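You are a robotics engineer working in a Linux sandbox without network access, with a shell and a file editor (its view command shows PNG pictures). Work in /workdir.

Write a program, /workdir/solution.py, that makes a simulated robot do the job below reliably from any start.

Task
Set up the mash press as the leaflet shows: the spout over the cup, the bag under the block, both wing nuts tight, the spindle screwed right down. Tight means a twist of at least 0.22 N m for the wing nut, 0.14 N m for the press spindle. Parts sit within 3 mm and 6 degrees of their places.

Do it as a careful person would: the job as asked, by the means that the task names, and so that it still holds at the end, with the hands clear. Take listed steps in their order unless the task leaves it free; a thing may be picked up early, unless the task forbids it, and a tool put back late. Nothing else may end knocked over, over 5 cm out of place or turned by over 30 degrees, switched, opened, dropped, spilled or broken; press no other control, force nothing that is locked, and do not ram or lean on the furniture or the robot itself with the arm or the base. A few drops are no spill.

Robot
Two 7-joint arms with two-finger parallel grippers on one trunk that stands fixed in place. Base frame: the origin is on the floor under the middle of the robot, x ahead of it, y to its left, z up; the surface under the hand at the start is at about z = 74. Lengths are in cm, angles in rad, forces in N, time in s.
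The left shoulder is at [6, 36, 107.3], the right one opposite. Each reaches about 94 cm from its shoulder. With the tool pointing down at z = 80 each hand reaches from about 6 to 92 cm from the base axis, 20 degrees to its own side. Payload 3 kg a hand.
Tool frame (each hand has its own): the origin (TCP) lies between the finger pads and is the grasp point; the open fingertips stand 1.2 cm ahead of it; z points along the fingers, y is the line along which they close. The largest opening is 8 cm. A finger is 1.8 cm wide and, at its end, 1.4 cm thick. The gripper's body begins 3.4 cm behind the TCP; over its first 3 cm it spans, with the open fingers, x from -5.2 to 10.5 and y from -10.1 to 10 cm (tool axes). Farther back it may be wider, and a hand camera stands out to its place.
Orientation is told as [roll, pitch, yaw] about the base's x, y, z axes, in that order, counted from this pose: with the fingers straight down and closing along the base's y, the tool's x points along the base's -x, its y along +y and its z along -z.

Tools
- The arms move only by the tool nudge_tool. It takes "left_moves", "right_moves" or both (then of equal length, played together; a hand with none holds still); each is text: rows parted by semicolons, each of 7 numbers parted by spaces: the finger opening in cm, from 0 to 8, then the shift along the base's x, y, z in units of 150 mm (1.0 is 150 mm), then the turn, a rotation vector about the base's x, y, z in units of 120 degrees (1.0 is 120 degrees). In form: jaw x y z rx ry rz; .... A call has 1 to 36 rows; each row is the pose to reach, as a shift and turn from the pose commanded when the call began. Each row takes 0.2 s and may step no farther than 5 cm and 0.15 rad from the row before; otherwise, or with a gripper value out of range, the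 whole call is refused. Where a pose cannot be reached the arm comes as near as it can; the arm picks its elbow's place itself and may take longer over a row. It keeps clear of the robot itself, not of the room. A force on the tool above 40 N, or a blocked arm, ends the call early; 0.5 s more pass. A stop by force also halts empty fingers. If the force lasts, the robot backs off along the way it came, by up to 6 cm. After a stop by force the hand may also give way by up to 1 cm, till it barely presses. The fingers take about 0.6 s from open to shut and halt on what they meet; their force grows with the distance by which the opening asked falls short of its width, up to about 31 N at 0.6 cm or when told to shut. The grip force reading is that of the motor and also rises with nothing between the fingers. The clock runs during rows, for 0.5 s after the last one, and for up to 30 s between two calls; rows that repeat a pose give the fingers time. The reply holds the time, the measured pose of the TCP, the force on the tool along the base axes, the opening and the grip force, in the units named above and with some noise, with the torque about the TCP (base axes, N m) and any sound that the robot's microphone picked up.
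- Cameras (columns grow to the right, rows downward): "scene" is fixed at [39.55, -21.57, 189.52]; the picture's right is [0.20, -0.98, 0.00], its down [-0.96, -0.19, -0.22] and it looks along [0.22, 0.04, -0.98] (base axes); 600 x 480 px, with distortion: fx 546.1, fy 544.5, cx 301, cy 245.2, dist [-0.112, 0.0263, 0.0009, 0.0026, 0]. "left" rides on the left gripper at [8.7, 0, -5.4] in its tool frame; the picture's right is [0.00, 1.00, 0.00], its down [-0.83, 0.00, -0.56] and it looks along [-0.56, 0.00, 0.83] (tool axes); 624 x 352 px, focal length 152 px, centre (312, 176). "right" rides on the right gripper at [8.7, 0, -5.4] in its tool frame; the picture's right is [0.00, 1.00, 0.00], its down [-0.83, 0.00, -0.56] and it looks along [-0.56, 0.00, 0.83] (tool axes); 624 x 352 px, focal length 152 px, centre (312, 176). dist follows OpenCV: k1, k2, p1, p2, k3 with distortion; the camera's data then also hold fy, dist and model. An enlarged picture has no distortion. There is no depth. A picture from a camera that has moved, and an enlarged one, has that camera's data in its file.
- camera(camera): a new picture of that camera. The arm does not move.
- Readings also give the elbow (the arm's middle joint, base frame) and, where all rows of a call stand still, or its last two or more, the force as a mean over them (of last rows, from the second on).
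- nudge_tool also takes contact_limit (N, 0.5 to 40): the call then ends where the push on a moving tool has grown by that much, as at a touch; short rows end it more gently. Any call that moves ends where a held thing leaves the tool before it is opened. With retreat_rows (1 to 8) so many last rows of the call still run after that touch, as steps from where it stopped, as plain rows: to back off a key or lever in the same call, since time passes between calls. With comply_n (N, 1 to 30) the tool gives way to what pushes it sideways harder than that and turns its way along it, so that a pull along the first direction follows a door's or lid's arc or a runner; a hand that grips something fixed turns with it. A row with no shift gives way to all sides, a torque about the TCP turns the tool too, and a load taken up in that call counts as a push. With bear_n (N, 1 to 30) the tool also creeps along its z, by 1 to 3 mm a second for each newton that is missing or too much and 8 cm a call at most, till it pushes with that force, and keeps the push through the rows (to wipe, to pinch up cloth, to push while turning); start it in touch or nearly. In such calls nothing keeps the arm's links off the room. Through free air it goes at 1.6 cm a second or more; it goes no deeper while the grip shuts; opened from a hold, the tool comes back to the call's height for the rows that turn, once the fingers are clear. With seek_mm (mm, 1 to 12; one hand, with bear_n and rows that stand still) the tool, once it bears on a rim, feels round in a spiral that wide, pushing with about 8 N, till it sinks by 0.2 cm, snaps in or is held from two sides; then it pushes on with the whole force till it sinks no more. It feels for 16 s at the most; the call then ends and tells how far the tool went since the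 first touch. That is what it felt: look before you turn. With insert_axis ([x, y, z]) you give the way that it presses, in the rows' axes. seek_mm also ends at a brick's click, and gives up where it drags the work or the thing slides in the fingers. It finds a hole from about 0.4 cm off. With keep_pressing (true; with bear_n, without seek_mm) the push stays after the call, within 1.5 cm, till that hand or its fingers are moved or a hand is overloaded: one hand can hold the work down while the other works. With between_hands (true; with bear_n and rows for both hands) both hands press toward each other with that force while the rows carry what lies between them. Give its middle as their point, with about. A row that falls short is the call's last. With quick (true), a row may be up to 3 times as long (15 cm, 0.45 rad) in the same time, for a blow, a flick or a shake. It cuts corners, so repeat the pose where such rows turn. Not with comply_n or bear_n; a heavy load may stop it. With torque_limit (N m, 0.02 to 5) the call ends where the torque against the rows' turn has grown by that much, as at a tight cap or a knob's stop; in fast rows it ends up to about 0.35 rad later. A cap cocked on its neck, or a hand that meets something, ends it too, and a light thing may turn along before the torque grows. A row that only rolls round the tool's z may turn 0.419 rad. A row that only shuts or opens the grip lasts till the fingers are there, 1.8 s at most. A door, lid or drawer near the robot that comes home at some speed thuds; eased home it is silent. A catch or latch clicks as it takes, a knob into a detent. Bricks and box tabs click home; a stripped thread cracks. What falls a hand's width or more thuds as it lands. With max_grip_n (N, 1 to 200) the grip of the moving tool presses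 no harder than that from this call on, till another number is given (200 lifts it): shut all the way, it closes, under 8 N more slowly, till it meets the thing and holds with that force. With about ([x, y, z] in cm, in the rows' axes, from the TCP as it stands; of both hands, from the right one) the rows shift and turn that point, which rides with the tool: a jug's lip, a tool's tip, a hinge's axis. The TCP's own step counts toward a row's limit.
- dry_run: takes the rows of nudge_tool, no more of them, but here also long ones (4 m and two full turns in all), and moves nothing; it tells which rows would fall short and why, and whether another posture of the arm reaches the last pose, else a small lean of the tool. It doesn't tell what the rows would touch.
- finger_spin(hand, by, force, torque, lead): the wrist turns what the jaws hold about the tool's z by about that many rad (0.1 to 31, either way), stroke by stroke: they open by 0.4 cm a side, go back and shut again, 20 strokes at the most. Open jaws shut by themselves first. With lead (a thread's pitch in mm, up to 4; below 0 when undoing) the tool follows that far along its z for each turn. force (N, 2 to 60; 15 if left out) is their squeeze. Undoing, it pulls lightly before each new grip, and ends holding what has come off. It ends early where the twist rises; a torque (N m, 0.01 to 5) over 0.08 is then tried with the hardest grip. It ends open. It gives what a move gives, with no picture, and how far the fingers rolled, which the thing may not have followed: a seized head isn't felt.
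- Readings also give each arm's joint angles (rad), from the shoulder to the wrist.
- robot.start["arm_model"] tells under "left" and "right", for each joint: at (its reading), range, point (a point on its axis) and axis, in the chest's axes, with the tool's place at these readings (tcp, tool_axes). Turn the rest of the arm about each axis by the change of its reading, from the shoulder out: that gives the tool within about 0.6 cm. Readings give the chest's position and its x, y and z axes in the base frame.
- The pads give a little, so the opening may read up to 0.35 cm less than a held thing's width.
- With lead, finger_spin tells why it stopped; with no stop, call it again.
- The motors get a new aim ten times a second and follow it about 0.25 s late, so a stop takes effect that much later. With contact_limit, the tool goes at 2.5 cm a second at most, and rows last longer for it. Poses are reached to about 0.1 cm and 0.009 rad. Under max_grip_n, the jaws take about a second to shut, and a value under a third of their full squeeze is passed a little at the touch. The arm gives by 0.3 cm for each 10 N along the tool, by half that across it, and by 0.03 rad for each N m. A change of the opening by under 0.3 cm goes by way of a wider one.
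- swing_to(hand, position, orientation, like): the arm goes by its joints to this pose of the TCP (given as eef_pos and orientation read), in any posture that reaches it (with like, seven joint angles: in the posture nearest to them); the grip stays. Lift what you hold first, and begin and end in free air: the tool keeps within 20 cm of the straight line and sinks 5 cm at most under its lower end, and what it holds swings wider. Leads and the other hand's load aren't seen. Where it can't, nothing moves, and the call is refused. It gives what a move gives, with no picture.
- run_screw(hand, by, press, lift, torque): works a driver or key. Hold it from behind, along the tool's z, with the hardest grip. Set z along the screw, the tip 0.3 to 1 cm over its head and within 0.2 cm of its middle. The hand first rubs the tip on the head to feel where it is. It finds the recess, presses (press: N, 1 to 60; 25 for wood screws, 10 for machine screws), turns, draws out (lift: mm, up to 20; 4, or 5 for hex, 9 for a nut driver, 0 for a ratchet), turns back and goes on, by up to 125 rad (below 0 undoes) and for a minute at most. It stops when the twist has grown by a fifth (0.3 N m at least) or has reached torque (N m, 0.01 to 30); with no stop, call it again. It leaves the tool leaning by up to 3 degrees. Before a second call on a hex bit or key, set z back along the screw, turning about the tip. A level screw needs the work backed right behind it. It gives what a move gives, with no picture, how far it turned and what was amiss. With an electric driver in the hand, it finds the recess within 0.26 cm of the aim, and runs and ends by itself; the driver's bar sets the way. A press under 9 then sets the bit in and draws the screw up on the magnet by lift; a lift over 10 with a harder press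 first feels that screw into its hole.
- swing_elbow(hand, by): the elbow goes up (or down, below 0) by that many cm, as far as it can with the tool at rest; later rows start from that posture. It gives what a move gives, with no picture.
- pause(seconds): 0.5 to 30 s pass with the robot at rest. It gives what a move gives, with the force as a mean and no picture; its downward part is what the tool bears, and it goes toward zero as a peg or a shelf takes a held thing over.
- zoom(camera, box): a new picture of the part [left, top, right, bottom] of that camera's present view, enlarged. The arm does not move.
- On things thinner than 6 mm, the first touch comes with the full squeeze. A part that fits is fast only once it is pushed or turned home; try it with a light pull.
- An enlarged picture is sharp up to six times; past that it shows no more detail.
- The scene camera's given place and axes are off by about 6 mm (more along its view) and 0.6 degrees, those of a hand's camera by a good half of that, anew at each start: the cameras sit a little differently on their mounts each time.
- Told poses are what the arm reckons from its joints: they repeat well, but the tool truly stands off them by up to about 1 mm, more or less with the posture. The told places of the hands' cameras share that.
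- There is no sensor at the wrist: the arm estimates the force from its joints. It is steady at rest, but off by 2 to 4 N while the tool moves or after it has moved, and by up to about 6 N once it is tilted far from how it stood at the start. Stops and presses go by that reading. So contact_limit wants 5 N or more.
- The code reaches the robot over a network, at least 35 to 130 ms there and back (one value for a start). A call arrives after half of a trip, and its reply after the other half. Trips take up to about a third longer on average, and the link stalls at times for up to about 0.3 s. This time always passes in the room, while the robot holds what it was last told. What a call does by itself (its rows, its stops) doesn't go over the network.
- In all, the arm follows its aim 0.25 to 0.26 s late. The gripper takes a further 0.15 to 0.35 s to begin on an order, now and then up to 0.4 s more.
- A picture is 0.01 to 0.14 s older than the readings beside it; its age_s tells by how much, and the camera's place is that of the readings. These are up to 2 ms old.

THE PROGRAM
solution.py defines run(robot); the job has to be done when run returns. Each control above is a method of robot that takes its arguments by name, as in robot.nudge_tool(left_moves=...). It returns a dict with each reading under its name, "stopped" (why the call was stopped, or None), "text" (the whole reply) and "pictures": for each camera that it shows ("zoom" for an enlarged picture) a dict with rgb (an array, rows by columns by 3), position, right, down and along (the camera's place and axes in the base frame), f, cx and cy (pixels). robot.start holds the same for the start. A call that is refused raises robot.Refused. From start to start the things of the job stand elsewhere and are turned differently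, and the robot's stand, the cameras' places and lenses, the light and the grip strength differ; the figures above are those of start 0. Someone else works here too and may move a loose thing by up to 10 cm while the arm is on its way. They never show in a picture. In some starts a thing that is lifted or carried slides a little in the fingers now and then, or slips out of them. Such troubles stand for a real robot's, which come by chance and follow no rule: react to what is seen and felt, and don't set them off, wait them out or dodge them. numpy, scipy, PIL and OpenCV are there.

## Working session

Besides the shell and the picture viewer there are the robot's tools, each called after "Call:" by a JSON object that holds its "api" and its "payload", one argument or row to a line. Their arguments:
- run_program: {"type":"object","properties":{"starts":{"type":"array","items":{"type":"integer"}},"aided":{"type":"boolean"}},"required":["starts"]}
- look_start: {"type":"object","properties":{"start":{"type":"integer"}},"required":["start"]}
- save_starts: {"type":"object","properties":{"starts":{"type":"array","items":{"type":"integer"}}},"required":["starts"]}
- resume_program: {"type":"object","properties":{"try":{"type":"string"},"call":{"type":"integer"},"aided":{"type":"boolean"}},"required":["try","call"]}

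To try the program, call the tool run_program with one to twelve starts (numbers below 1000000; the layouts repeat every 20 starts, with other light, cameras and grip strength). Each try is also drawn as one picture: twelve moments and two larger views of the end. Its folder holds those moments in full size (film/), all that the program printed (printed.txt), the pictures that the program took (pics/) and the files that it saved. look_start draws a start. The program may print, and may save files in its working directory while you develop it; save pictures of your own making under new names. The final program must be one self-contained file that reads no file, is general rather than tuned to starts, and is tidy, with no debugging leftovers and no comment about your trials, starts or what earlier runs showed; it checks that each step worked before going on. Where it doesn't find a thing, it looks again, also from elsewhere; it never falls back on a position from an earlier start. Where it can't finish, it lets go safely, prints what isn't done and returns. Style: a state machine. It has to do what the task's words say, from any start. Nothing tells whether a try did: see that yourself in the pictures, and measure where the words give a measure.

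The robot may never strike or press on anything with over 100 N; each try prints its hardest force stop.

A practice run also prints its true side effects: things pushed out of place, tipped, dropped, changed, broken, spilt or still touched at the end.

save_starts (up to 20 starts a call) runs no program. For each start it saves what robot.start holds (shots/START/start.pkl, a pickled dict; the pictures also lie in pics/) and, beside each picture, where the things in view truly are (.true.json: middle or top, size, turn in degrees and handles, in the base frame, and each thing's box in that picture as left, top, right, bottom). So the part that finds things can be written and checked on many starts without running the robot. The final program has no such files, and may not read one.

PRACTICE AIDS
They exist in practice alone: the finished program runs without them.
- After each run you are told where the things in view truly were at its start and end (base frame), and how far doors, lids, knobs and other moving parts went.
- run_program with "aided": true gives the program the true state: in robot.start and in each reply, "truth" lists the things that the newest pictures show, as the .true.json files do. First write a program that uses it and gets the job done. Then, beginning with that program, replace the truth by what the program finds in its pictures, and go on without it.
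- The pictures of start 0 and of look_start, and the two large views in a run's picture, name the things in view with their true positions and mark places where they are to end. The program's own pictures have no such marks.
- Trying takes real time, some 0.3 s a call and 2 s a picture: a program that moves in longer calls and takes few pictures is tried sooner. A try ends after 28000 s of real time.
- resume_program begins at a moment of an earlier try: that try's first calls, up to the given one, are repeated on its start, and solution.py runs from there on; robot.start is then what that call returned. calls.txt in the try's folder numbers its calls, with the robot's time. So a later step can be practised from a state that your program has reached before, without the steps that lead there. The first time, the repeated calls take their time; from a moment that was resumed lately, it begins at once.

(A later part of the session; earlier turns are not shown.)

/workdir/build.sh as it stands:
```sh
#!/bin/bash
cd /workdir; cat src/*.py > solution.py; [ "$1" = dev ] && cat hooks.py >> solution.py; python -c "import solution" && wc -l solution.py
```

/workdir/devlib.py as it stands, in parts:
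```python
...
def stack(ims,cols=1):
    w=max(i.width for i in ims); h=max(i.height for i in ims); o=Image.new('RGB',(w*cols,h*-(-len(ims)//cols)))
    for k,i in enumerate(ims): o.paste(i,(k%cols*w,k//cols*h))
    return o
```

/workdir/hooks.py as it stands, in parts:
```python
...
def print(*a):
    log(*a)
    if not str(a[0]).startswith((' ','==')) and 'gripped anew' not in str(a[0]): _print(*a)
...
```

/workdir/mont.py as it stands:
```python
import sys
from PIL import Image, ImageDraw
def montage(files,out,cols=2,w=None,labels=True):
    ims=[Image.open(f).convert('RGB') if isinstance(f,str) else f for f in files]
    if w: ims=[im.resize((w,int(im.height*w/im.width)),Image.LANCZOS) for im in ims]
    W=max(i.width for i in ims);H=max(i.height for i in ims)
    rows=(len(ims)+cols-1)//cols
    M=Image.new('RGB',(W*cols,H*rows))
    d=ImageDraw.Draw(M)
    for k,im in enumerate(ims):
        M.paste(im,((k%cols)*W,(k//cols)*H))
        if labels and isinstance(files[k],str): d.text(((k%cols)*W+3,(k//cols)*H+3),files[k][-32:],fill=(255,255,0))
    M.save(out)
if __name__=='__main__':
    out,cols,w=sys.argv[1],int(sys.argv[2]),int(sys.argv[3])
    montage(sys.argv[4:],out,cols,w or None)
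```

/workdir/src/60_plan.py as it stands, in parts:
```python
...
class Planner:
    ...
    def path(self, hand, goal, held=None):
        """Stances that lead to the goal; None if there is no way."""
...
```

Call:
{"api": "run_program", "payload": {
  "starts": [100,101,102,104,105,106,111,112]
}}

```text
start 100: the program ran to its end; ended at 1157 s after 611 calls; force stops 0; side effects: none; picture: runs/048_start100/film.png
truly, at the start (base frame, cm): drip cup middle [55.3, -14.2, 75.8], turned -124.0 degrees; drip pan middle [48.5, 3.6, 75.0], turned -102.0 degrees; perforated barrel middle [73.6, 9.4, 77.3], turned -120.0 degrees; cassava mash bag middle [86.4, 17.8, 76.6], turned -116.0 degrees; pressing block middle [80.3, -33.4, 75.8], turned -52.0 degrees; cross beam middle [56.5, -31.0, 75.4], turned -66.0 degrees; wing nut middle [69.5, -30.9, 75.2], turned -88.0 degrees; wing nut middle [64.6, -44.7, 75.2], turned 72.0 degrees; press spindle middle [92.8, -42.0, 75.5], turned 46.0 degrees; new millstone middle [64.6, -57.5, 76.5], turned -80.0 degrees; spindle holder middle [78.1, -43.5, 75.8], turned -90.0 degrees
truly, at the end (base frame, cm): drip cup middle [62.1, -14.0, 76.4], turned -110.0 degrees; drip pan middle [70.4, -14.0, 79.5], turned -89.0 degrees; perforated barrel middle [72.2, -14.0, 82.2], turned -86.0 degrees; cassava mash bag middle [72.1, -13.9, 82.0], turned 94.0 degrees; pressing block middle [72.3, -13.9, 86.4], turned 64.0 degrees; cross beam middle [72.1, -13.9, 91.4], turned -90.0 degrees; wing nut middle [72.1, -6.2, 93.2], turned -173.0 degrees; wing nut middle [72.1, -21.8, 93.2], turned -13.0 degrees; press spindle middle [72.1, -13.9, 93.2], turned 15.0 degrees
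bag: set down to be gripped anew
nut: it slipped from the fingers
nut: it is not where it was
spindle: could not grip it
spindle: set down to be gripped anew
spindle: set down to be gripped anew
spindle: it slipped from the fingers
The press is set up.

start 101: the program ran to its end; ended at 900 s after 510 calls; force stops 0; side effects: none; picture: runs/048_start101/film.png
truly, at the start (base frame, cm): drip cup middle [53.7, -6.7, 75.8], turned -125.0 degrees; drip pan middle [57.1, 9.5, 75.0], turned 88.0 degrees; perforated barrel middle [77.3, -3.8, 77.3], turned -83.0 degrees; cassava mash bag middle [76.3, 6.2, 76.6], turned -91.0 degrees; pressing block middle [70.5, -39.2, 75.8], turned 10.0 degrees; cross beam middle [45.0, -40.4, 75.4], turned 20.0 degrees; wing nut middle [50.3, -27.4, 75.2], turned -40.0 degrees; wing nut middle [49.7, -50.2, 75.2], turned 173.0 degrees; press spindle middle [84.7, -48.9, 75.5], turned 81.0 degrees
truly, at the end (base frame, cm): drip cup middle [57.0, -19.0, 76.4], turned -174.0 degrees; drip pan middle [65.3, -19.0, 79.5], turned -88.0 degrees; perforated barrel middle [67.0, -19.0, 82.2], turned -37.0 degrees; cassava mash bag middle [67.1, -18.8, 82.0], turned -83.0 degrees; pressing block middle [67.1, -19.0, 86.4], turned 41.0 degrees; cross beam middle [67.1, -19.0, 91.4], turned 90.0 degrees; wing nut middle [67.1, -11.2, 93.2], turned 1.0 degrees; wing nut middle [67.1, -26.8, 93.2], turned 172.0 degrees; press spindle middle [67.1, -19.0, 93.2], turned -146.0 degrees
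pan: could not grip it
spindle: set down to be gripped anew
The press is set up.

start 102: the program ran to its end; ended at 830 s after 447 calls; force stops 0; side effects: none; picture: runs/048_start102/film.png
truly, at the start (base frame, cm): drip cup middle [49.6, -11.8, 75.8], turned 171.0 degrees; drip pan middle [59.7, 5.5, 75.0], turned 89.0 degrees; perforated barrel middle [78.6, -8.2, 77.3], turned 154.0 degrees; cassava mash bag middle [75.4, 2.7, 76.6], turned 70.0 degrees; pressing block middle [71.0, -37.4, 75.8], turned -77.0 degrees; cross beam middle [47.4, -42.4, 75.4], turned 126.0 degrees; wing nut middle [52.7, -27.9, 75.2], turned -92.0 degrees; wing nut middle [61.5, -38.9, 75.2], turned -110.0 degrees; press spindle middle [83.1, -49.0, 75.5], turned -161.0 degrees; new millstone middle [59.6, -62.5, 76.5], turned -80.0 degrees; thumb nut middle [53.1, -72.5, 74.8], turned 90.0 degrees
truly, at the end (base frame, cm): drip cup middle [57.0, -19.0, 76.4], turned 170.0 degrees; drip pan middle [65.4, -19.0, 79.5], turned -89.0 degrees; perforated barrel middle [67.0, -19.1, 82.2], turned 162.0 degrees; cassava mash bag middle [67.1, -19.0, 82.0], turned 69.0 degrees; pressing block middle [67.0, -19.2, 86.4], turned 2.0 degrees; cross beam middle [67.1, -19.1, 91.4], turned -90.0 degrees; wing nut middle [67.0, -11.2, 93.2], turned 177.0 degrees; wing nut middle [67.0, -26.8, 93.2], turned 175.0 degrees; press spindle middle [67.1, -19.1, 93.2], turned 124.0 degrees
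spindle: set down to be gripped anew
The press is set up.

start 104: the program ran to its end; ended at 971 s after 518 calls; force stops 0; side effects: none; picture: runs/048_start104/film.png
truly, at the start (base frame, cm): drip cup middle [58.0, -11.4, 75.8], turned 4.0 degrees; drip pan middle [41.2, 3.2, 75.0], turned -111.0 degrees; perforated barrel middle [66.4, 9.1, 77.3], turned -99.0 degrees; cassava mash bag middle [76.1, 13.1, 76.6], turned 24.0 degrees; pressing block middle [77.6, -39.2, 75.8], turned -178.0 degrees; cross beam middle [43.4, -40.4, 75.4], turned -147.0 degrees; wing nut middle [58.8, -41.6, 75.2], turned -149.0 degrees; wing nut middle [78.0, -31.5, 75.2], turned -112.0 degrees; press spindle middle [89.5, -48.3, 75.5], turned 171.0 degrees; new millstone middle [59.6, -62.5, 76.5], turned -80.0 degrees; spindle holder middle [73.1, -48.5, 75.8], turned -90.0 degrees
truly, at the end (base frame, cm): drip cup middle [57.0, -19.0, 76.4], turned 14.0 degrees; drip pan middle [65.4, -19.0, 79.5], turned -92.0 degrees; perforated barrel middle [67.1, -18.9, 82.2], turned -107.0 degrees; cassava mash bag middle [67.0, -19.0, 82.0], turned 19.0 degrees; pressing block middle [67.1, -18.8, 86.4], turned -107.0 degrees; cross beam middle [67.1, -18.9, 91.4], turned -90.0 degrees; wing nut middle [67.1, -26.8, 93.2], turned 176.0 degrees; wing nut middle [67.1, -11.2, 93.2], turned -175.0 degrees; press spindle middle [67.1, -18.9, 93.2], turned 124.0 degrees
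bag: set down to be gripped anew
nut: set down to be gripped anew
spindle: set down to be gripped anew
The press is set up.

start 105: the program ran to its end; ended at 1536 s after 829 calls; force stops 0; side effects: none; picture: runs/048_start105/film.png
truly, at the start (base frame, cm): drip cup middle [51.6, -12.2, 75.8], turned -78.0 degrees; drip pan middle [61.0, 17.2, 75.0], turned 175.0 degrees; perforated barrel middle [69.1, 1.9, 77.3], turned 97.0 degrees; cassava mash bag middle [56.0, -2.6, 76.6], turned -26.0 degrees; pressing block middle [73.1, -39.3, 75.8], turned -79.0 degrees; cross beam middle [49.0, -39.9, 75.4], turned 154.0 degrees; wing nut middle [63.4, -39.6, 75.2], turned -146.0 degrees; wing nut middle [61.9, -51.0, 75.2], turned -37.0 degrees; press spindle middle [89.6, -49.6, 75.5], turned 30.0 degrees; new millstone middle [59.6, -62.5, 76.5], turned -80.0 degrees; spindle holder middle [73.0, -48.5, 75.8], turned -90.0 degrees
truly, at the end (base frame, cm): drip cup middle [57.1, -19.0, 76.4], turned -162.0 degrees; drip pan middle [65.4, -18.9, 79.5], turned -90.0 degrees; perforated barrel middle [67.1, -19.0, 82.2], turned 97.0 degrees; cassava mash bag middle [67.2, -19.0, 82.0], turned -34.0 degrees; pressing block middle [67.1, -18.9, 86.4], turned 37.0 degrees; cross beam middle [67.1, -19.1, 91.4], turned -90.0 degrees; wing nut middle [67.0, -26.8, 93.2], turned 177.0 degrees; wing nut middle [67.0, -11.2, 93.2], turned -171.0 degrees; press spindle middle [67.1, -19.1, 93.2], turned -135.0 degrees
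cup: it slipped from the fingers
beam: it slipped from the fingers
nut: it slipped from the fingers
nut: set down to be gripped anew
nut: set down to be gripped anew
nut: set down to be gripped anew
nut: set down to be gripped anew
nut: set down to be gripped anew
nut: set down to be gripped anew
nut: set down to be gripped anew
nut: set down to be gripped anew
nut: set down to be gripped anew
nut: it slipped from the fingers
spindle: set down to be gripped anew
The press is set up.

start 106: the program ran to its end; ended at 1199 s after 607 calls; force stops 0; side effects: none; picture: runs/048_start106/film.png
truly, at the start (base frame, cm): drip cup middle [59.1, -6.8, 75.8], turned -131.0 degrees; drip pan middle [62.6, 9.4, 75.0], turned -164.0 degrees; perforated barrel middle [82.3, -3.8, 77.3], turned -108.0 degrees; cassava mash bag middle [79.4, 7.9, 76.6], turned 1.0 degrees; pressing block middle [84.2, -24.2, 75.8], turned 72.0 degrees; cross beam middle [52.8, -24.2, 75.4], turned -58.0 degrees; wing nut middle [67.7, -33.0, 75.2], turned -113.0 degrees; wing nut middle [54.0, -38.8, 75.2], turned 84.0 degrees; press spindle middle [81.2, -36.3, 75.5], turned 97.0 degrees; new millstone middle [64.6, -57.5, 76.5], turned -80.0 degrees; spindle holder middle [78.0, -43.5, 75.8], turned -90.0 degrees
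truly, at the end (base frame, cm): drip cup middle [62.0, -13.9, 76.4], turned 99.0 degrees; drip pan middle [70.2, -14.0, 79.5], turned -92.0 degrees; perforated barrel middle [72.0, -14.0, 82.2], turned 121.0 degrees; cassava mash bag middle [72.1, -14.0, 82.0], turned -135.0 degrees; pressing block middle [72.0, -13.9, 86.4], turned -125.0 degrees; cross beam middle [72.0, -14.0, 91.4], turned -90.0 degrees; wing nut middle [72.1, -21.8, 93.2], turned 175.0 degrees; wing nut middle [72.1, -6.2, 93.2], turned 4.0 degrees; press spindle middle [72.0, -14.0, 93.2], turned 135.0 degrees
cup: it slipped from the fingers
barrel: set down to be gripped anew
bag: it is not where it was
bag: set down to be gripped anew
bag: it slipped from the fingers
block: no room for the fingers
block: set down to be gripped anew
spindle: set down to be gripped anew
The press is set up.

start 111: the program ran to its end; ended at 805 s after 462 calls; force stops 0; side effects: none; picture: runs/048_start111/film.png
truly, at the start (base frame, cm): drip cup middle [54.2, -6.4, 75.8], turned -33.0 degrees; drip pan middle [50.9, 13.8, 75.0], turned -28.0 degrees; perforated barrel middle [78.6, -12.0, 77.3], turned 28.0 degrees; cassava mash bag middle [67.0, 3.5, 76.6], turned -85.0 degrees; pressing block middle [79.1, -37.0, 75.8], turned -100.0 degrees; cross beam middle [48.3, -30.2, 75.4], turned -78.0 degrees; wing nut middle [69.4, -39.2, 75.2], turned 87.0 degrees; wing nut middle [55.6, -44.2, 75.2], turned -13.0 degrees; press spindle middle [83.6, -48.2, 75.5], turned 109.0 degrees
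truly, at the end (base frame, cm): drip cup middle [57.1, -19.0, 76.4], turned -113.0 degrees; drip pan middle [65.4, -19.0, 79.5], turned -91.0 degrees; perforated barrel middle [67.1, -18.9, 82.2], turned 46.0 degrees; cassava mash bag middle [67.1, -18.6, 82.0], turned -73.0 degrees; pressing block middle [67.1, -18.9, 86.4], turned -33.0 degrees; cross beam middle [67.1, -19.0, 91.4], turned -90.0 degrees; wing nut middle [67.1, -26.8, 93.2], turned 5.0 degrees; wing nut middle [67.1, -11.2, 93.2], turned 5.0 degrees; press spindle middle [67.1, -19.0, 93.2], turned 154.0 degrees
spindle: set down to be gripped anew
The press is set up.

start 112: the program ran to its end; ended at 980 s after 522 calls; force stops 0; side effects: none; picture: runs/048_start112/film.png
truly, at the start (base frame, cm): drip cup middle [56.9, -8.4, 75.8], turned 42.0 degrees; drip pan middle [60.7, 6.6, 75.0], turned -24.0 degrees; perforated barrel middle [79.8, 11.8, 77.3], turned 61.0 degrees; cassava mash bag middle [69.4, 21.8, 76.6], turned -129.0 degrees; pressing block middle [83.4, -30.4, 75.8], turned -104.0 degrees; cross beam middle [42.7, -26.4, 75.4], turned 61.0 degrees; wing nut middle [69.4, -38.3, 75.2], turned 166.0 degrees; wing nut middle [68.5, -45.4, 75.2], turned 5.0 degrees; press spindle middle [93.5, -45.2, 75.5], turned -174.0 degrees
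truly, at the end (base frame, cm): drip cup middle [62.1, -13.9, 76.4], turned -48.0 degrees; drip pan middle [70.3, -13.9, 79.5], turned -91.0 degrees; perforated barrel middle [72.0, -13.9, 82.2], turned 31.0 degrees; cassava mash bag middle [72.1, -13.9, 82.0], turned -178.0 degrees; pressing block middle [72.1, -13.9, 86.4], turned -115.0 degrees; cross beam middle [72.1, -14.0, 91.4], turned 90.0 degrees; wing nut middle [72.1, -21.8, 93.2], turned 179.0 degrees; wing nut middle [72.1, -6.2, 93.2], turned -5.0 degrees; press spindle middle [72.1, -14.0, 93.2], turned 135.0 degrees
barrel: set down to be gripped anew
bag: set down to be gripped anew
nut: it slipped from the fingers
spindle: no room for the fingers
spindle: set down to be gripped anew
The press is set up.
```

```bash
cd /workdir; ./build.sh dev; cat > dev.json <<'EOF'
{"stop":["PLAN","block"],"105":{"stop":["PLAN","spindle"]}}
EOF
```

```text
1986 solution.py
```

Call:
{"api": "run_program", "payload": {
  "starts": [111,105,51,48,57,63,66],
  "aided": true
}}

```text
start 111: the program ran to its end; ended at 271 s after 136 calls; force stops 0; side effects: none; picture: runs/049_start111/film.png
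truly, at the start (base frame, cm): drip cup middle [54.2, -6.4, 75.8], turned -33.0 degrees; drip pan middle [50.9, 13.8, 75.0], turned -28.0 degrees; perforated barrel middle [78.6, -12.0, 77.3], turned 28.0 degrees; cassava mash bag middle [67.0, 3.5, 76.6], turned -85.0 degrees; pressing block middle [79.1, -37.0, 75.8], turned -100.0 degrees; cross beam middle [48.3, -30.2, 75.4], turned -78.0 degrees; wing nut middle [69.4, -39.2, 75.2], turned 87.0 degrees; wing nut middle [55.6, -44.2, 75.2], turned -13.0 degrees; press spindle middle [83.6, -48.2, 75.5], turned 109.0 degrees
truly, at the end (base frame, cm): drip cup middle [57.0, -19.0, 76.4], turned -113.0 degrees; drip pan middle [65.4, -19.0, 79.5], turned -91.0 degrees; perforated barrel middle [67.1, -19.0, 82.2], turned 43.0 degrees; cassava mash bag middle [67.1, -19.0, 82.0], turned -75.0 degrees; pressing block middle [79.1, -37.0, 75.8], turned -100.0 degrees; cross beam middle [48.3, -30.2, 75.4], turned -78.0 degrees; wing nut middle [69.4, -39.2, 75.2], turned 87.0 degrees; wing nut middle [55.6, -44.2, 75.2], turned -13.0 degrees; press spindle middle [83.6, -48.2, 75.5], turned 109.0 degrees; leaflet middle [94.4, -19.0, 87.3], turned -90.0 degrees; spindle holder middle [73.0, -48.5, 75.8], turned -90.0 degrees
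pan: could not grip it

start 105: the program ran to its end; ended at 1052 s after 558 calls; force stops 0; side effects: none; picture: runs/049_start105/film.png
truly, at the start (base frame, cm): drip cup middle [51.6, -12.2, 75.8], turned -78.0 degrees; drip pan middle [61.0, 17.2, 75.0], turned 175.0 degrees; perforated barrel middle [69.1, 1.9, 77.3], turned 97.0 degrees; cassava mash bag middle [56.0, -2.6, 76.6], turned -26.0 degrees; pressing block middle [73.1, -39.3, 75.8], turned -79.0 degrees; cross beam middle [49.0, -39.9, 75.4], turned 154.0 degrees; wing nut middle [63.4, -39.6, 75.2], turned -146.0 degrees; wing nut middle [61.9, -51.0, 75.2], turned -37.0 degrees; press spindle middle [89.6, -49.6, 75.5], turned 30.0 degrees; new millstone middle [59.6, -62.5, 76.5], turned -80.0 degrees; spindle holder middle [73.0, -48.5, 75.8], turned -90.0 degrees
truly, at the end (base frame, cm): drip cup middle [57.1, -19.0, 76.4], turned -152.0 degrees; drip pan middle [65.4, -18.9, 79.5], turned -91.0 degrees; perforated barrel middle [67.1, -18.9, 82.2], turned 82.0 degrees; cassava mash bag middle [67.1, -19.0, 82.0], turned -16.0 degrees; pressing block middle [67.1, -18.9, 86.4], turned 37.0 degrees; cross beam middle [67.0, -19.0, 91.4], turned -90.0 degrees; wing nut middle [67.1, -26.8, 93.2], turned 169.0 degrees; wing nut middle [67.1, -11.2, 93.2], turned 10.0 degrees; press spindle middle [89.6, -49.6, 75.5], turned 30.0 degrees; leaflet middle [94.7, -15.4, 87.3], turned -92.0 degrees; spindle holder middle [73.0, -48.5, 75.8], turned -90.0 degrees
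bag: it slipped from the fingers
bag: it slipped from the fingers
nut: it slipped from the fingers

start 51: the program ran to its end; ended at 416 s after 214 calls; force stops 0; side effects: none; picture: runs/049_start51/film.png
truly, at the start (base frame, cm): drip cup middle [54.2, -6.3, 75.8], turned -33.0 degrees; drip pan middle [50.9, 13.8, 75.0], turned -28.0 degrees; perforated barrel middle [78.6, -12.0, 77.3], turned 28.0 degrees; cassava mash bag middle [67.0, 3.6, 76.6], turned -85.0 degrees; pressing block middle [79.1, -37.0, 75.8], turned -100.0 degrees; cross beam middle [48.3, -30.2, 75.4], turned -78.0 degrees; wing nut middle [69.4, -39.2, 75.2], turned 87.0 degrees; wing nut middle [55.7, -44.2, 75.2], turned -13.0 degrees; press spindle middle [83.6, -48.2, 75.5], turned 109.0 degrees; new millstone middle [59.6, -62.5, 76.5], turned -80.0 degrees; spindle holder middle [73.1, -48.5, 75.8], turned -90.0 degrees
truly, at the end (base frame, cm): drip cup middle [57.1, -19.0, 76.4], turned 144.0 degrees; drip pan middle [65.3, -19.0, 79.5], turned -91.0 degrees; perforated barrel middle [67.0, -19.0, 82.2], turned 43.0 degrees; cassava mash bag middle [67.0, -19.0, 82.0], turned -104.0 degrees; pressing block middle [79.1, -37.0, 75.8], turned -100.0 degrees; cross beam middle [48.3, -30.2, 75.4], turned -78.0 degrees; wing nut middle [69.4, -39.2, 75.2], turned 87.0 degrees; wing nut middle [55.7, -44.2, 75.2], turned -13.0 degrees; press spindle middle [83.6, -48.2, 75.5], turned 109.0 degrees; leaflet middle [94.4, -19.0, 87.3], turned -90.0 degrees; spindle holder middle [73.1, -48.5, 75.8], turned -90.0 degrees
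cup: it slipped from the fingers
cup: it is not in its seat

start 48: the program ran to its end; ended at 366 s after 166 calls; force stops 0; side effects: none; picture: runs/049_start48/film.png
truly, at the start (base frame, cm): drip cup middle [50.6, -6.7, 75.8], turned -69.0 degrees; drip pan middle [62.5, 11.7, 75.0], turned 169.0 degrees; perforated barrel middle [84.1, -1.3, 77.3], turned -70.0 degrees; cassava mash bag middle [79.1, 11.4, 76.6], turned 4.0 degrees; pressing block middle [83.8, -32.1, 75.8], turned -1.0 degrees; cross beam middle [51.5, -28.1, 75.4], turned 121.0 degrees; wing nut middle [65.0, -29.8, 75.2], turned 0.0 degrees; wing nut middle [62.8, -33.7, 75.2], turned 172.0 degrees; press spindle middle [70.7, -39.6, 75.5], turned -134.0 degrees
truly, at the end (base frame, cm): drip cup middle [62.1, -14.0, 76.4], turned -117.0 degrees; drip pan middle [70.4, -14.0, 79.5], turned -89.0 degrees; perforated barrel middle [72.1, -14.0, 82.2], turned 159.0 degrees; cassava mash bag middle [72.1, -14.0, 82.0], turned -27.0 degrees; pressing block middle [83.8, -32.1, 75.8], turned -1.0 degrees; cross beam middle [51.5, -28.1, 75.4], turned 121.0 degrees; wing nut middle [65.0, -29.8, 75.2], turned 0.0 degrees; wing nut middle [62.8, -33.7, 75.2], turned 172.0 degrees; press spindle middle [70.7, -39.6, 75.5], turned -134.0 degrees; leaflet middle [100.1, -14.9, 87.3], turned -89.0 degrees; spindle holder middle [78.1, -43.5, 75.8], turned -90.0 degrees

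start 57: the program ran to its end; ended at 235 s after 117 calls; force stops 0; side effects: none; picture: runs/049_start57/film.png
truly, at the start (base frame, cm): drip cup middle [46.6, -11.2, 75.8], turned -166.0 degrees; drip pan middle [54.2, 6.3, 75.0], turned 82.0 degrees; perforated barrel middle [79.1, -14.5, 77.3], turned -178.0 degrees; cassava mash bag middle [73.2, 0.2, 76.6], turned -65.0 degrees; pressing block middle [77.8, -37.9, 75.8], turned -130.0 degrees; cross beam middle [45.0, -27.6, 75.4], turned 130.0 degrees; wing nut middle [59.1, -42.0, 75.2], turned -126.0 degrees; wing nut middle [63.4, -51.5, 75.2], turned 148.0 degrees; press spindle middle [81.3, -49.6, 75.5], turned 177.0 degrees; new millstone middle [59.6, -62.5, 76.5], turned -80.0 degrees
truly, at the end (base frame, cm): drip cup middle [57.0, -19.0, 76.4], turned 146.0 degrees; drip pan middle [65.3, -19.0, 79.5], turned -91.0 degrees; perforated barrel middle [67.1, -18.9, 82.2], turned -93.0 degrees; cassava mash bag middle [67.0, -18.9, 82.0], turned -50.0 degrees; pressing block middle [77.8, -37.9, 75.8], turned -130.0 degrees; cross beam middle [45.0, -27.6, 75.4], turned 130.0 degrees; wing nut middle [59.1, -42.0, 75.2], turned -126.0 degrees; wing nut middle [63.4, -51.5, 75.2], turned 148.0 degrees; press spindle middle [81.3, -49.6, 75.5], turned 177.0 degrees; leaflet middle [95.0, -21.0, 87.3], turned -90.0 degrees; spindle holder middle [73.1, -48.5, 75.8], turned -90.0 degrees

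start 63: the program ran to its end; ended at 488 s after 213 calls; force stops 0; side effects: none; picture: runs/049_start63/film.png
truly, at the start (base frame, cm): drip cup middle [52.7, -7.1, 75.8], turned 9.0 degrees; drip pan middle [52.7, 8.5, 75.0], turned -137.0 degrees; perforated barrel middle [82.0, 4.4, 77.3], turned 77.0 degrees; cassava mash bag middle [80.6, 14.4, 76.6], turned -42.0 degrees; pressing block middle [81.2, -33.2, 75.8], turned -66.0 degrees; cross beam middle [47.7, -30.3, 75.4], turned 62.0 degrees; wing nut middle [59.3, -23.7, 75.2], turned 89.0 degrees; wing nut middle [68.2, -30.0, 75.2], turned 23.0 degrees; press spindle middle [62.8, -44.5, 75.5], turned -157.0 degrees; new millstone middle [64.6, -57.5, 76.5], turned -80.0 degrees; spindle holder middle [78.1, -43.5, 75.8], turned -90.0 degrees; thumb nut middle [58.1, -67.5, 74.8], turned 90.0 degrees; cracked millstone middle [79.1, -57.5, 76.5], turned -90.0 degrees
truly, at the end (base frame, cm): drip cup middle [62.1, -13.9, 76.4], turned -39.0 degrees; drip pan middle [70.4, -14.0, 79.5], turned -91.0 degrees; perforated barrel middle [72.0, -14.0, 82.2], turned 99.0 degrees; cassava mash bag middle [71.9, -14.0, 82.0], turned -58.0 degrees; pressing block middle [81.2, -33.2, 75.8], turned -66.0 degrees; cross beam middle [47.7, -30.3, 75.4], turned 62.0 degrees; wing nut middle [59.3, -23.7, 75.2], turned 89.0 degrees; wing nut middle [68.2, -30.0, 75.2], turned 23.0 degrees; press spindle middle [62.8, -44.5, 75.5], turned -157.0 degrees; leaflet middle [99.0, -11.6, 87.3], turned -89.0 degrees; spindle holder middle [78.1, -43.5, 75.8], turned -90.0 degrees
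cup: it is not where it was
barrel: it slipped from the fingers

start 66: the program ran to its end; ended at 354 s after 172 calls; force stops 0; side effects: none; picture: runs/049_start66/film.png
truly, at the start (base frame, cm): drip cup middle [59.1, -6.8, 75.8], turned -130.0 degrees; drip pan middle [62.6, 9.4, 75.0], turned -164.0 degrees; perforated barrel middle [82.3, -3.8, 77.3], turned -108.0 degrees; cassava mash bag middle [79.4, 7.9, 76.6], turned 1.0 degrees; pressing block middle [84.2, -24.2, 75.8], turned 72.0 degrees; cross beam middle [52.8, -24.1, 75.4], turned -58.0 degrees; wing nut middle [67.7, -33.0, 75.2], turned -113.0 degrees; wing nut middle [54.0, -38.8, 75.2], turned 85.0 degrees; press spindle middle [81.2, -36.3, 75.5], turned 97.0 degrees; spindle holder middle [78.1, -43.5, 75.8], turned -90.0 degrees; new millstone middle [64.6, -57.5, 76.5], turned -80.0 degrees
truly, at the end (base frame, cm): drip cup middle [62.0, -13.9, 76.4], turned 106.0 degrees; drip pan middle [70.4, -13.9, 79.5], turned -92.0 degrees; perforated barrel middle [72.1, -13.9, 82.2], turned 118.0 degrees; cassava mash bag middle [72.1, -13.9, 82.0], turned 11.0 degrees; pressing block middle [84.2, -24.2, 75.8], turned 72.0 degrees; cross beam middle [52.8, -24.1, 75.4], turned -58.0 degrees; wing nut middle [67.7, -33.0, 75.2], turned -113.0 degrees; wing nut middle [54.0, -38.8, 75.2], turned 85.0 degrees; press spindle middle [81.2, -36.3, 75.5], turned 97.0 degrees; leaflet middle [99.4, -14.0, 87.3], turned -90.0 degrees; spindle holder middle [78.1, -43.5, 75.8], turned -90.0 degrees
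```

```bash
cd /workdir && ls runs/048_start111 runs/048_start111/pics | head -80 | tr '\n' ' '; echo; sed -n 100,140p runs/048_start111/calls.txt | awk '{printf "%s %s %s | ",$1,$2,$4}'; cat runs/048_start111/pics/$(ls runs/048_start111/pics | grep json | sed -n 30p)
```

```text
runs/048_start111: calls.txt film film.png pics printed.txt solution.py  runs/048_start111/pics: 000_left.json 000_left.png 000_right.json 000_right.png 000_scene.json 000_scene.png 003_zoom.json 003_zoom.png 006_zoom.json 006_zoom.png 008_zoom.json 008_zoom.png 011_zoom.json 011_zoom.png 015_zoom.json 015_zoom.png 017_zoom.json 017_zoom.png 020_zoom.json 020_zoom.png 022_zoom.json 022_zoom.png 025_zoom.json 025_zoom.png 027_zoom.json 027_zoom.png 030_zoom.json 030_zoom.png 033_zoom.json 033_zoom.png 035_zoom.json 035_zoom.png 038_zoom.json 038_zoom.png 041_zoom.json 041_zoom.png 048_zoom.json 048_zoom.png 054_zoom.json 054_zoom.png 058_zoom.json 058_zoom.png 067_zoom.json 067_zoom.png 070_zoom.json 070_zoom.png 074_zoom.json 074_zoom.png 080_zoom.json 080_zoom.png 084_zoom.json 084_zoom.png 094_zoom.json 094_zoom.png 096_zoom.json 096_zoom.png 100_zoom.json 100_zoom.png 104_zoom.json 104_zoom.png 108_zoom.json 108_zoom.png 117_zoom.json 117_zoom.png 119_zoom.json 119_zoom.png 123_zoom.json 123_zoom.png 127_zoom.json 127_zoom.png 130_zoom.json 
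100 193.0 nudge_tool | 101 193.0 zoom | 102 195.3 nudge_tool | 103 197.9 nudge_tool | 104 201.2 nudge_tool | 105 201.3 zoom | 106 207.3 nudge_tool | 107 207.4 zoom | 108 208.5 nudge_tool | 109 210.1 nudge_tool | 110 213.7 nudge_tool | 111 214.8 nudge_tool | 112 216.0 nudge_tool | 113 217.3 nudge_tool | 114 217.4 zoom | 115 221.0 nudge_tool | 116 221.0 zoom | 117 224.1 nudge_tool | 118 225.8 nudge_tool | 119 225.8 zoom | 120 228.2 nudge_tool | 121 230.7 nudge_tool | 122 232.4 nudge_tool | 123 232.4 zoom | 124 237.7 nudge_tool | 125 237.7 zoom | 126 238.8 nudge_tool | 127 240.4 nudge_tool | 128 242.7 nudge_tool | 129 244.3 pause | 130 245.4 nudge_tool | 131 246.6 nudge_tool | 132 248.6 nudge_tool | 133 248.6 zoom | 134 252.2 nudge_tool | 135 252.3 zoom | 136 256.8 nudge_tool | 137 257.8 nudge_tool | 138 257.9 zoom | 139 260.2 nudge_tool | 140 262.7 nudge_tool | {"position": [71.19, -16.32, 84.89], "right": [-0.5003, 0.8659, -0.0021], "down": [0.7166, 0.4155, 0.5602], "along": [0.4859, 0.2787, -0.8284], "f": 330.6, "cx": 304.4, "cy": 73.9, "age_s": 0.041}
```

```bash
cd /workdir && python3 - <<'EOF'
from devlib import *
fs=sorted(glob.glob('runs/048_start111/pics/*zoom.png')); fs=[f for f in fs if 100<=int(os.path.basename(f)[:3])<=136]
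print([os.path.basename(f)[:3] for f in fs])
stack([Image.open(f).convert('RGB') for f in fs],3).save('tmp/v.png')
EOF
```

```text
['100', '104', '108', '117', '119', '123', '127', '130']
```

View /workdir/tmp/v.png

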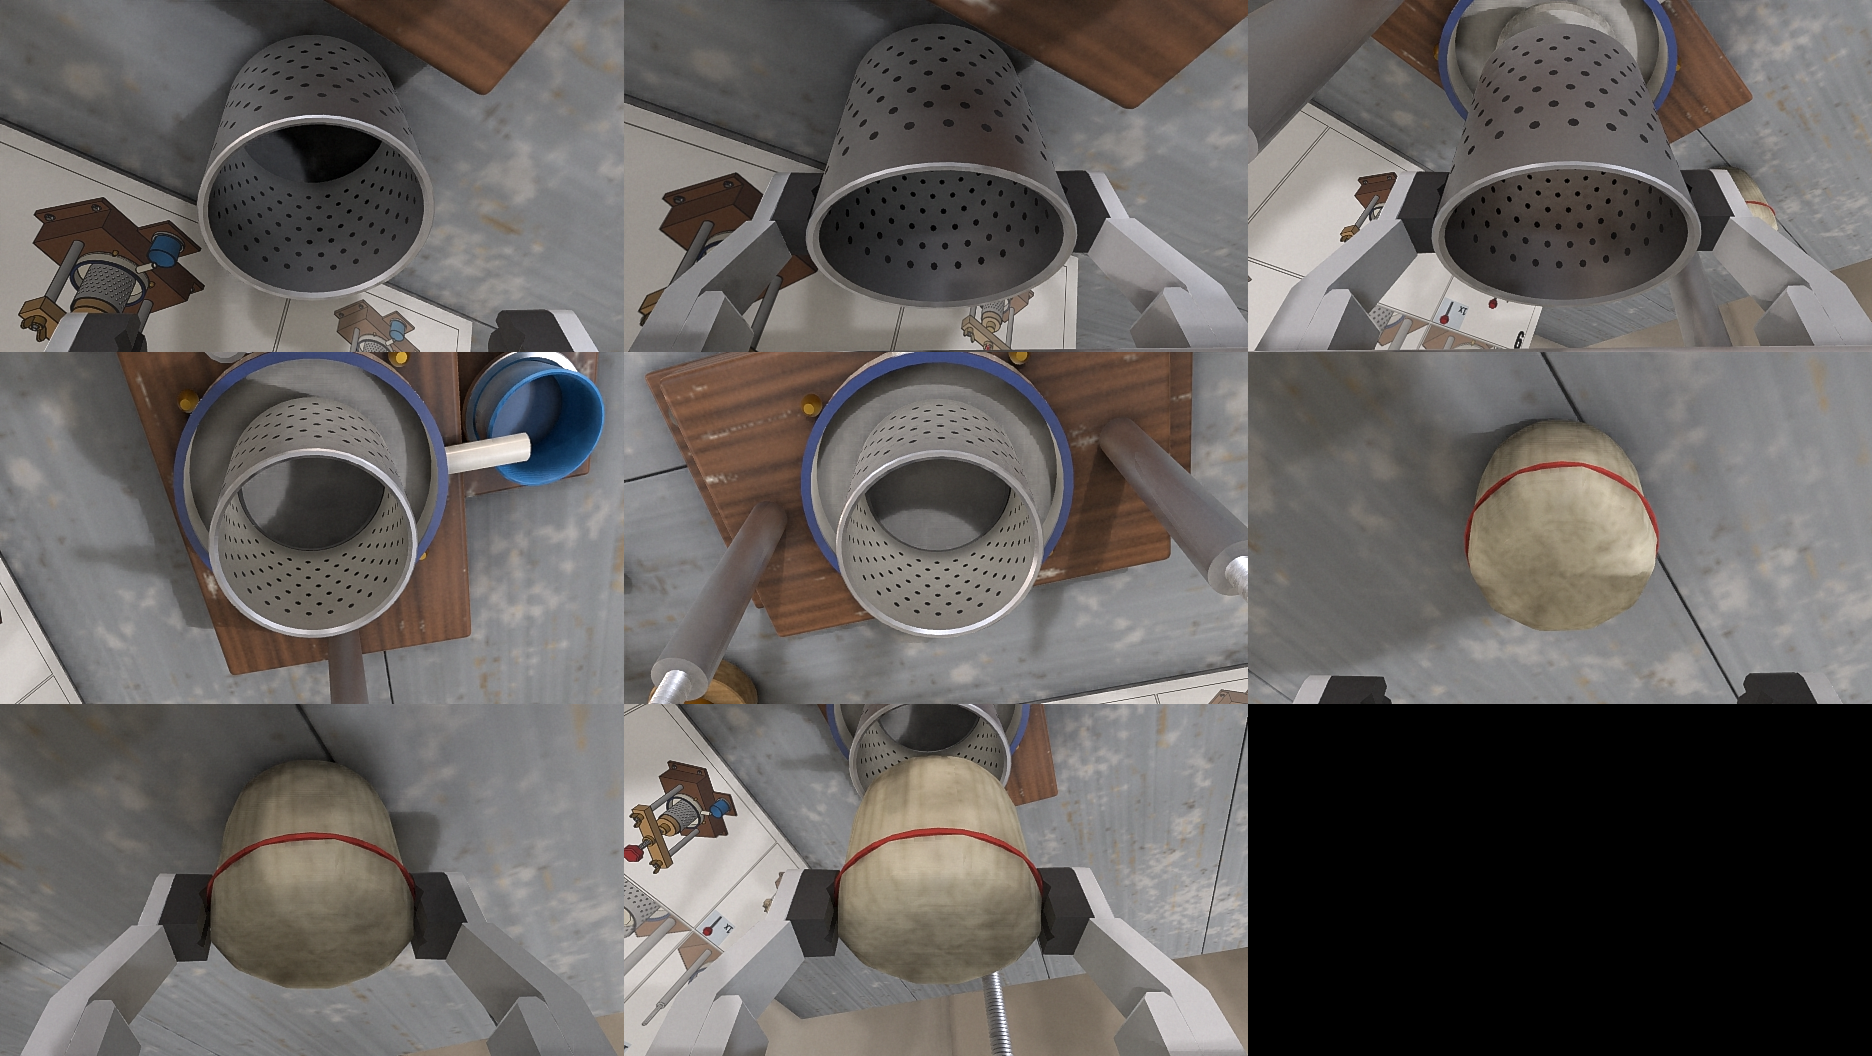

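```bash
cd /workdir && ls && cat dev.json && wc -l src/*.py && ls -d */ | head -50
```

```text
__pycache__
brief.sh
build.sh
calib_test.py
dev.json
dev.py
devlib.py
ed.py
expl.py
finals.py
finals2.py
geo.py
hooks.py
last.sh
lay.py
lib_now.py
m1.py
m2.py
m3.py
m4.py
m5.py
meas.py
mont.py
pics
runs
sec.sh
shots
showlog.py
solution.py
src
src_v1
src_v2
src_v3
src_v4
start0
summ.py
t1.py
t_a.py
t_acc.py
t_app.py
t_arm.py
t_b.py
t_bel.py
t_bias.py
t_cal.py
t_close.py
t_col.py
t_col2.py
t_det.py
t_dim.py
t_dims.py
t_fall.py
t_fk.py
t_g.py
t_gap.py
t_held.py
t_hunt.py
t_hunt2.py
t_leaf.py
t_low.py
t_low2.py
t_map.py
t_mem.py
t_mill.py
t_moved.py
t_nut.py
t_opt.py
t_p2.py
t_pan.py
t_path.py
t_plan.py
t_show.py
t_slid.py
t_sp.py
t_tone.py
t_top.py
t_v.py
t_v2.py
t_why.py
t_world.py
tmp
{"stop":["PLAN","block"],"105":{"stop":["PLAN","spindle"]}}
   22 src/00_head.py
  101 src/10_geometry.py
  173 src/20_shapes.py
  212 src/25_things.py
  434 src/30_view.py
  167 src/40_arm.py
  106 src/50_scene.py
  264 src/60_plan.py
  384 src/70_job.py
 1863 total
__pycache__/
pics/
runs/
shots/
src/
src_v1/
src_v2/
src_v3/
src_v4/
start0/
tmp/
```

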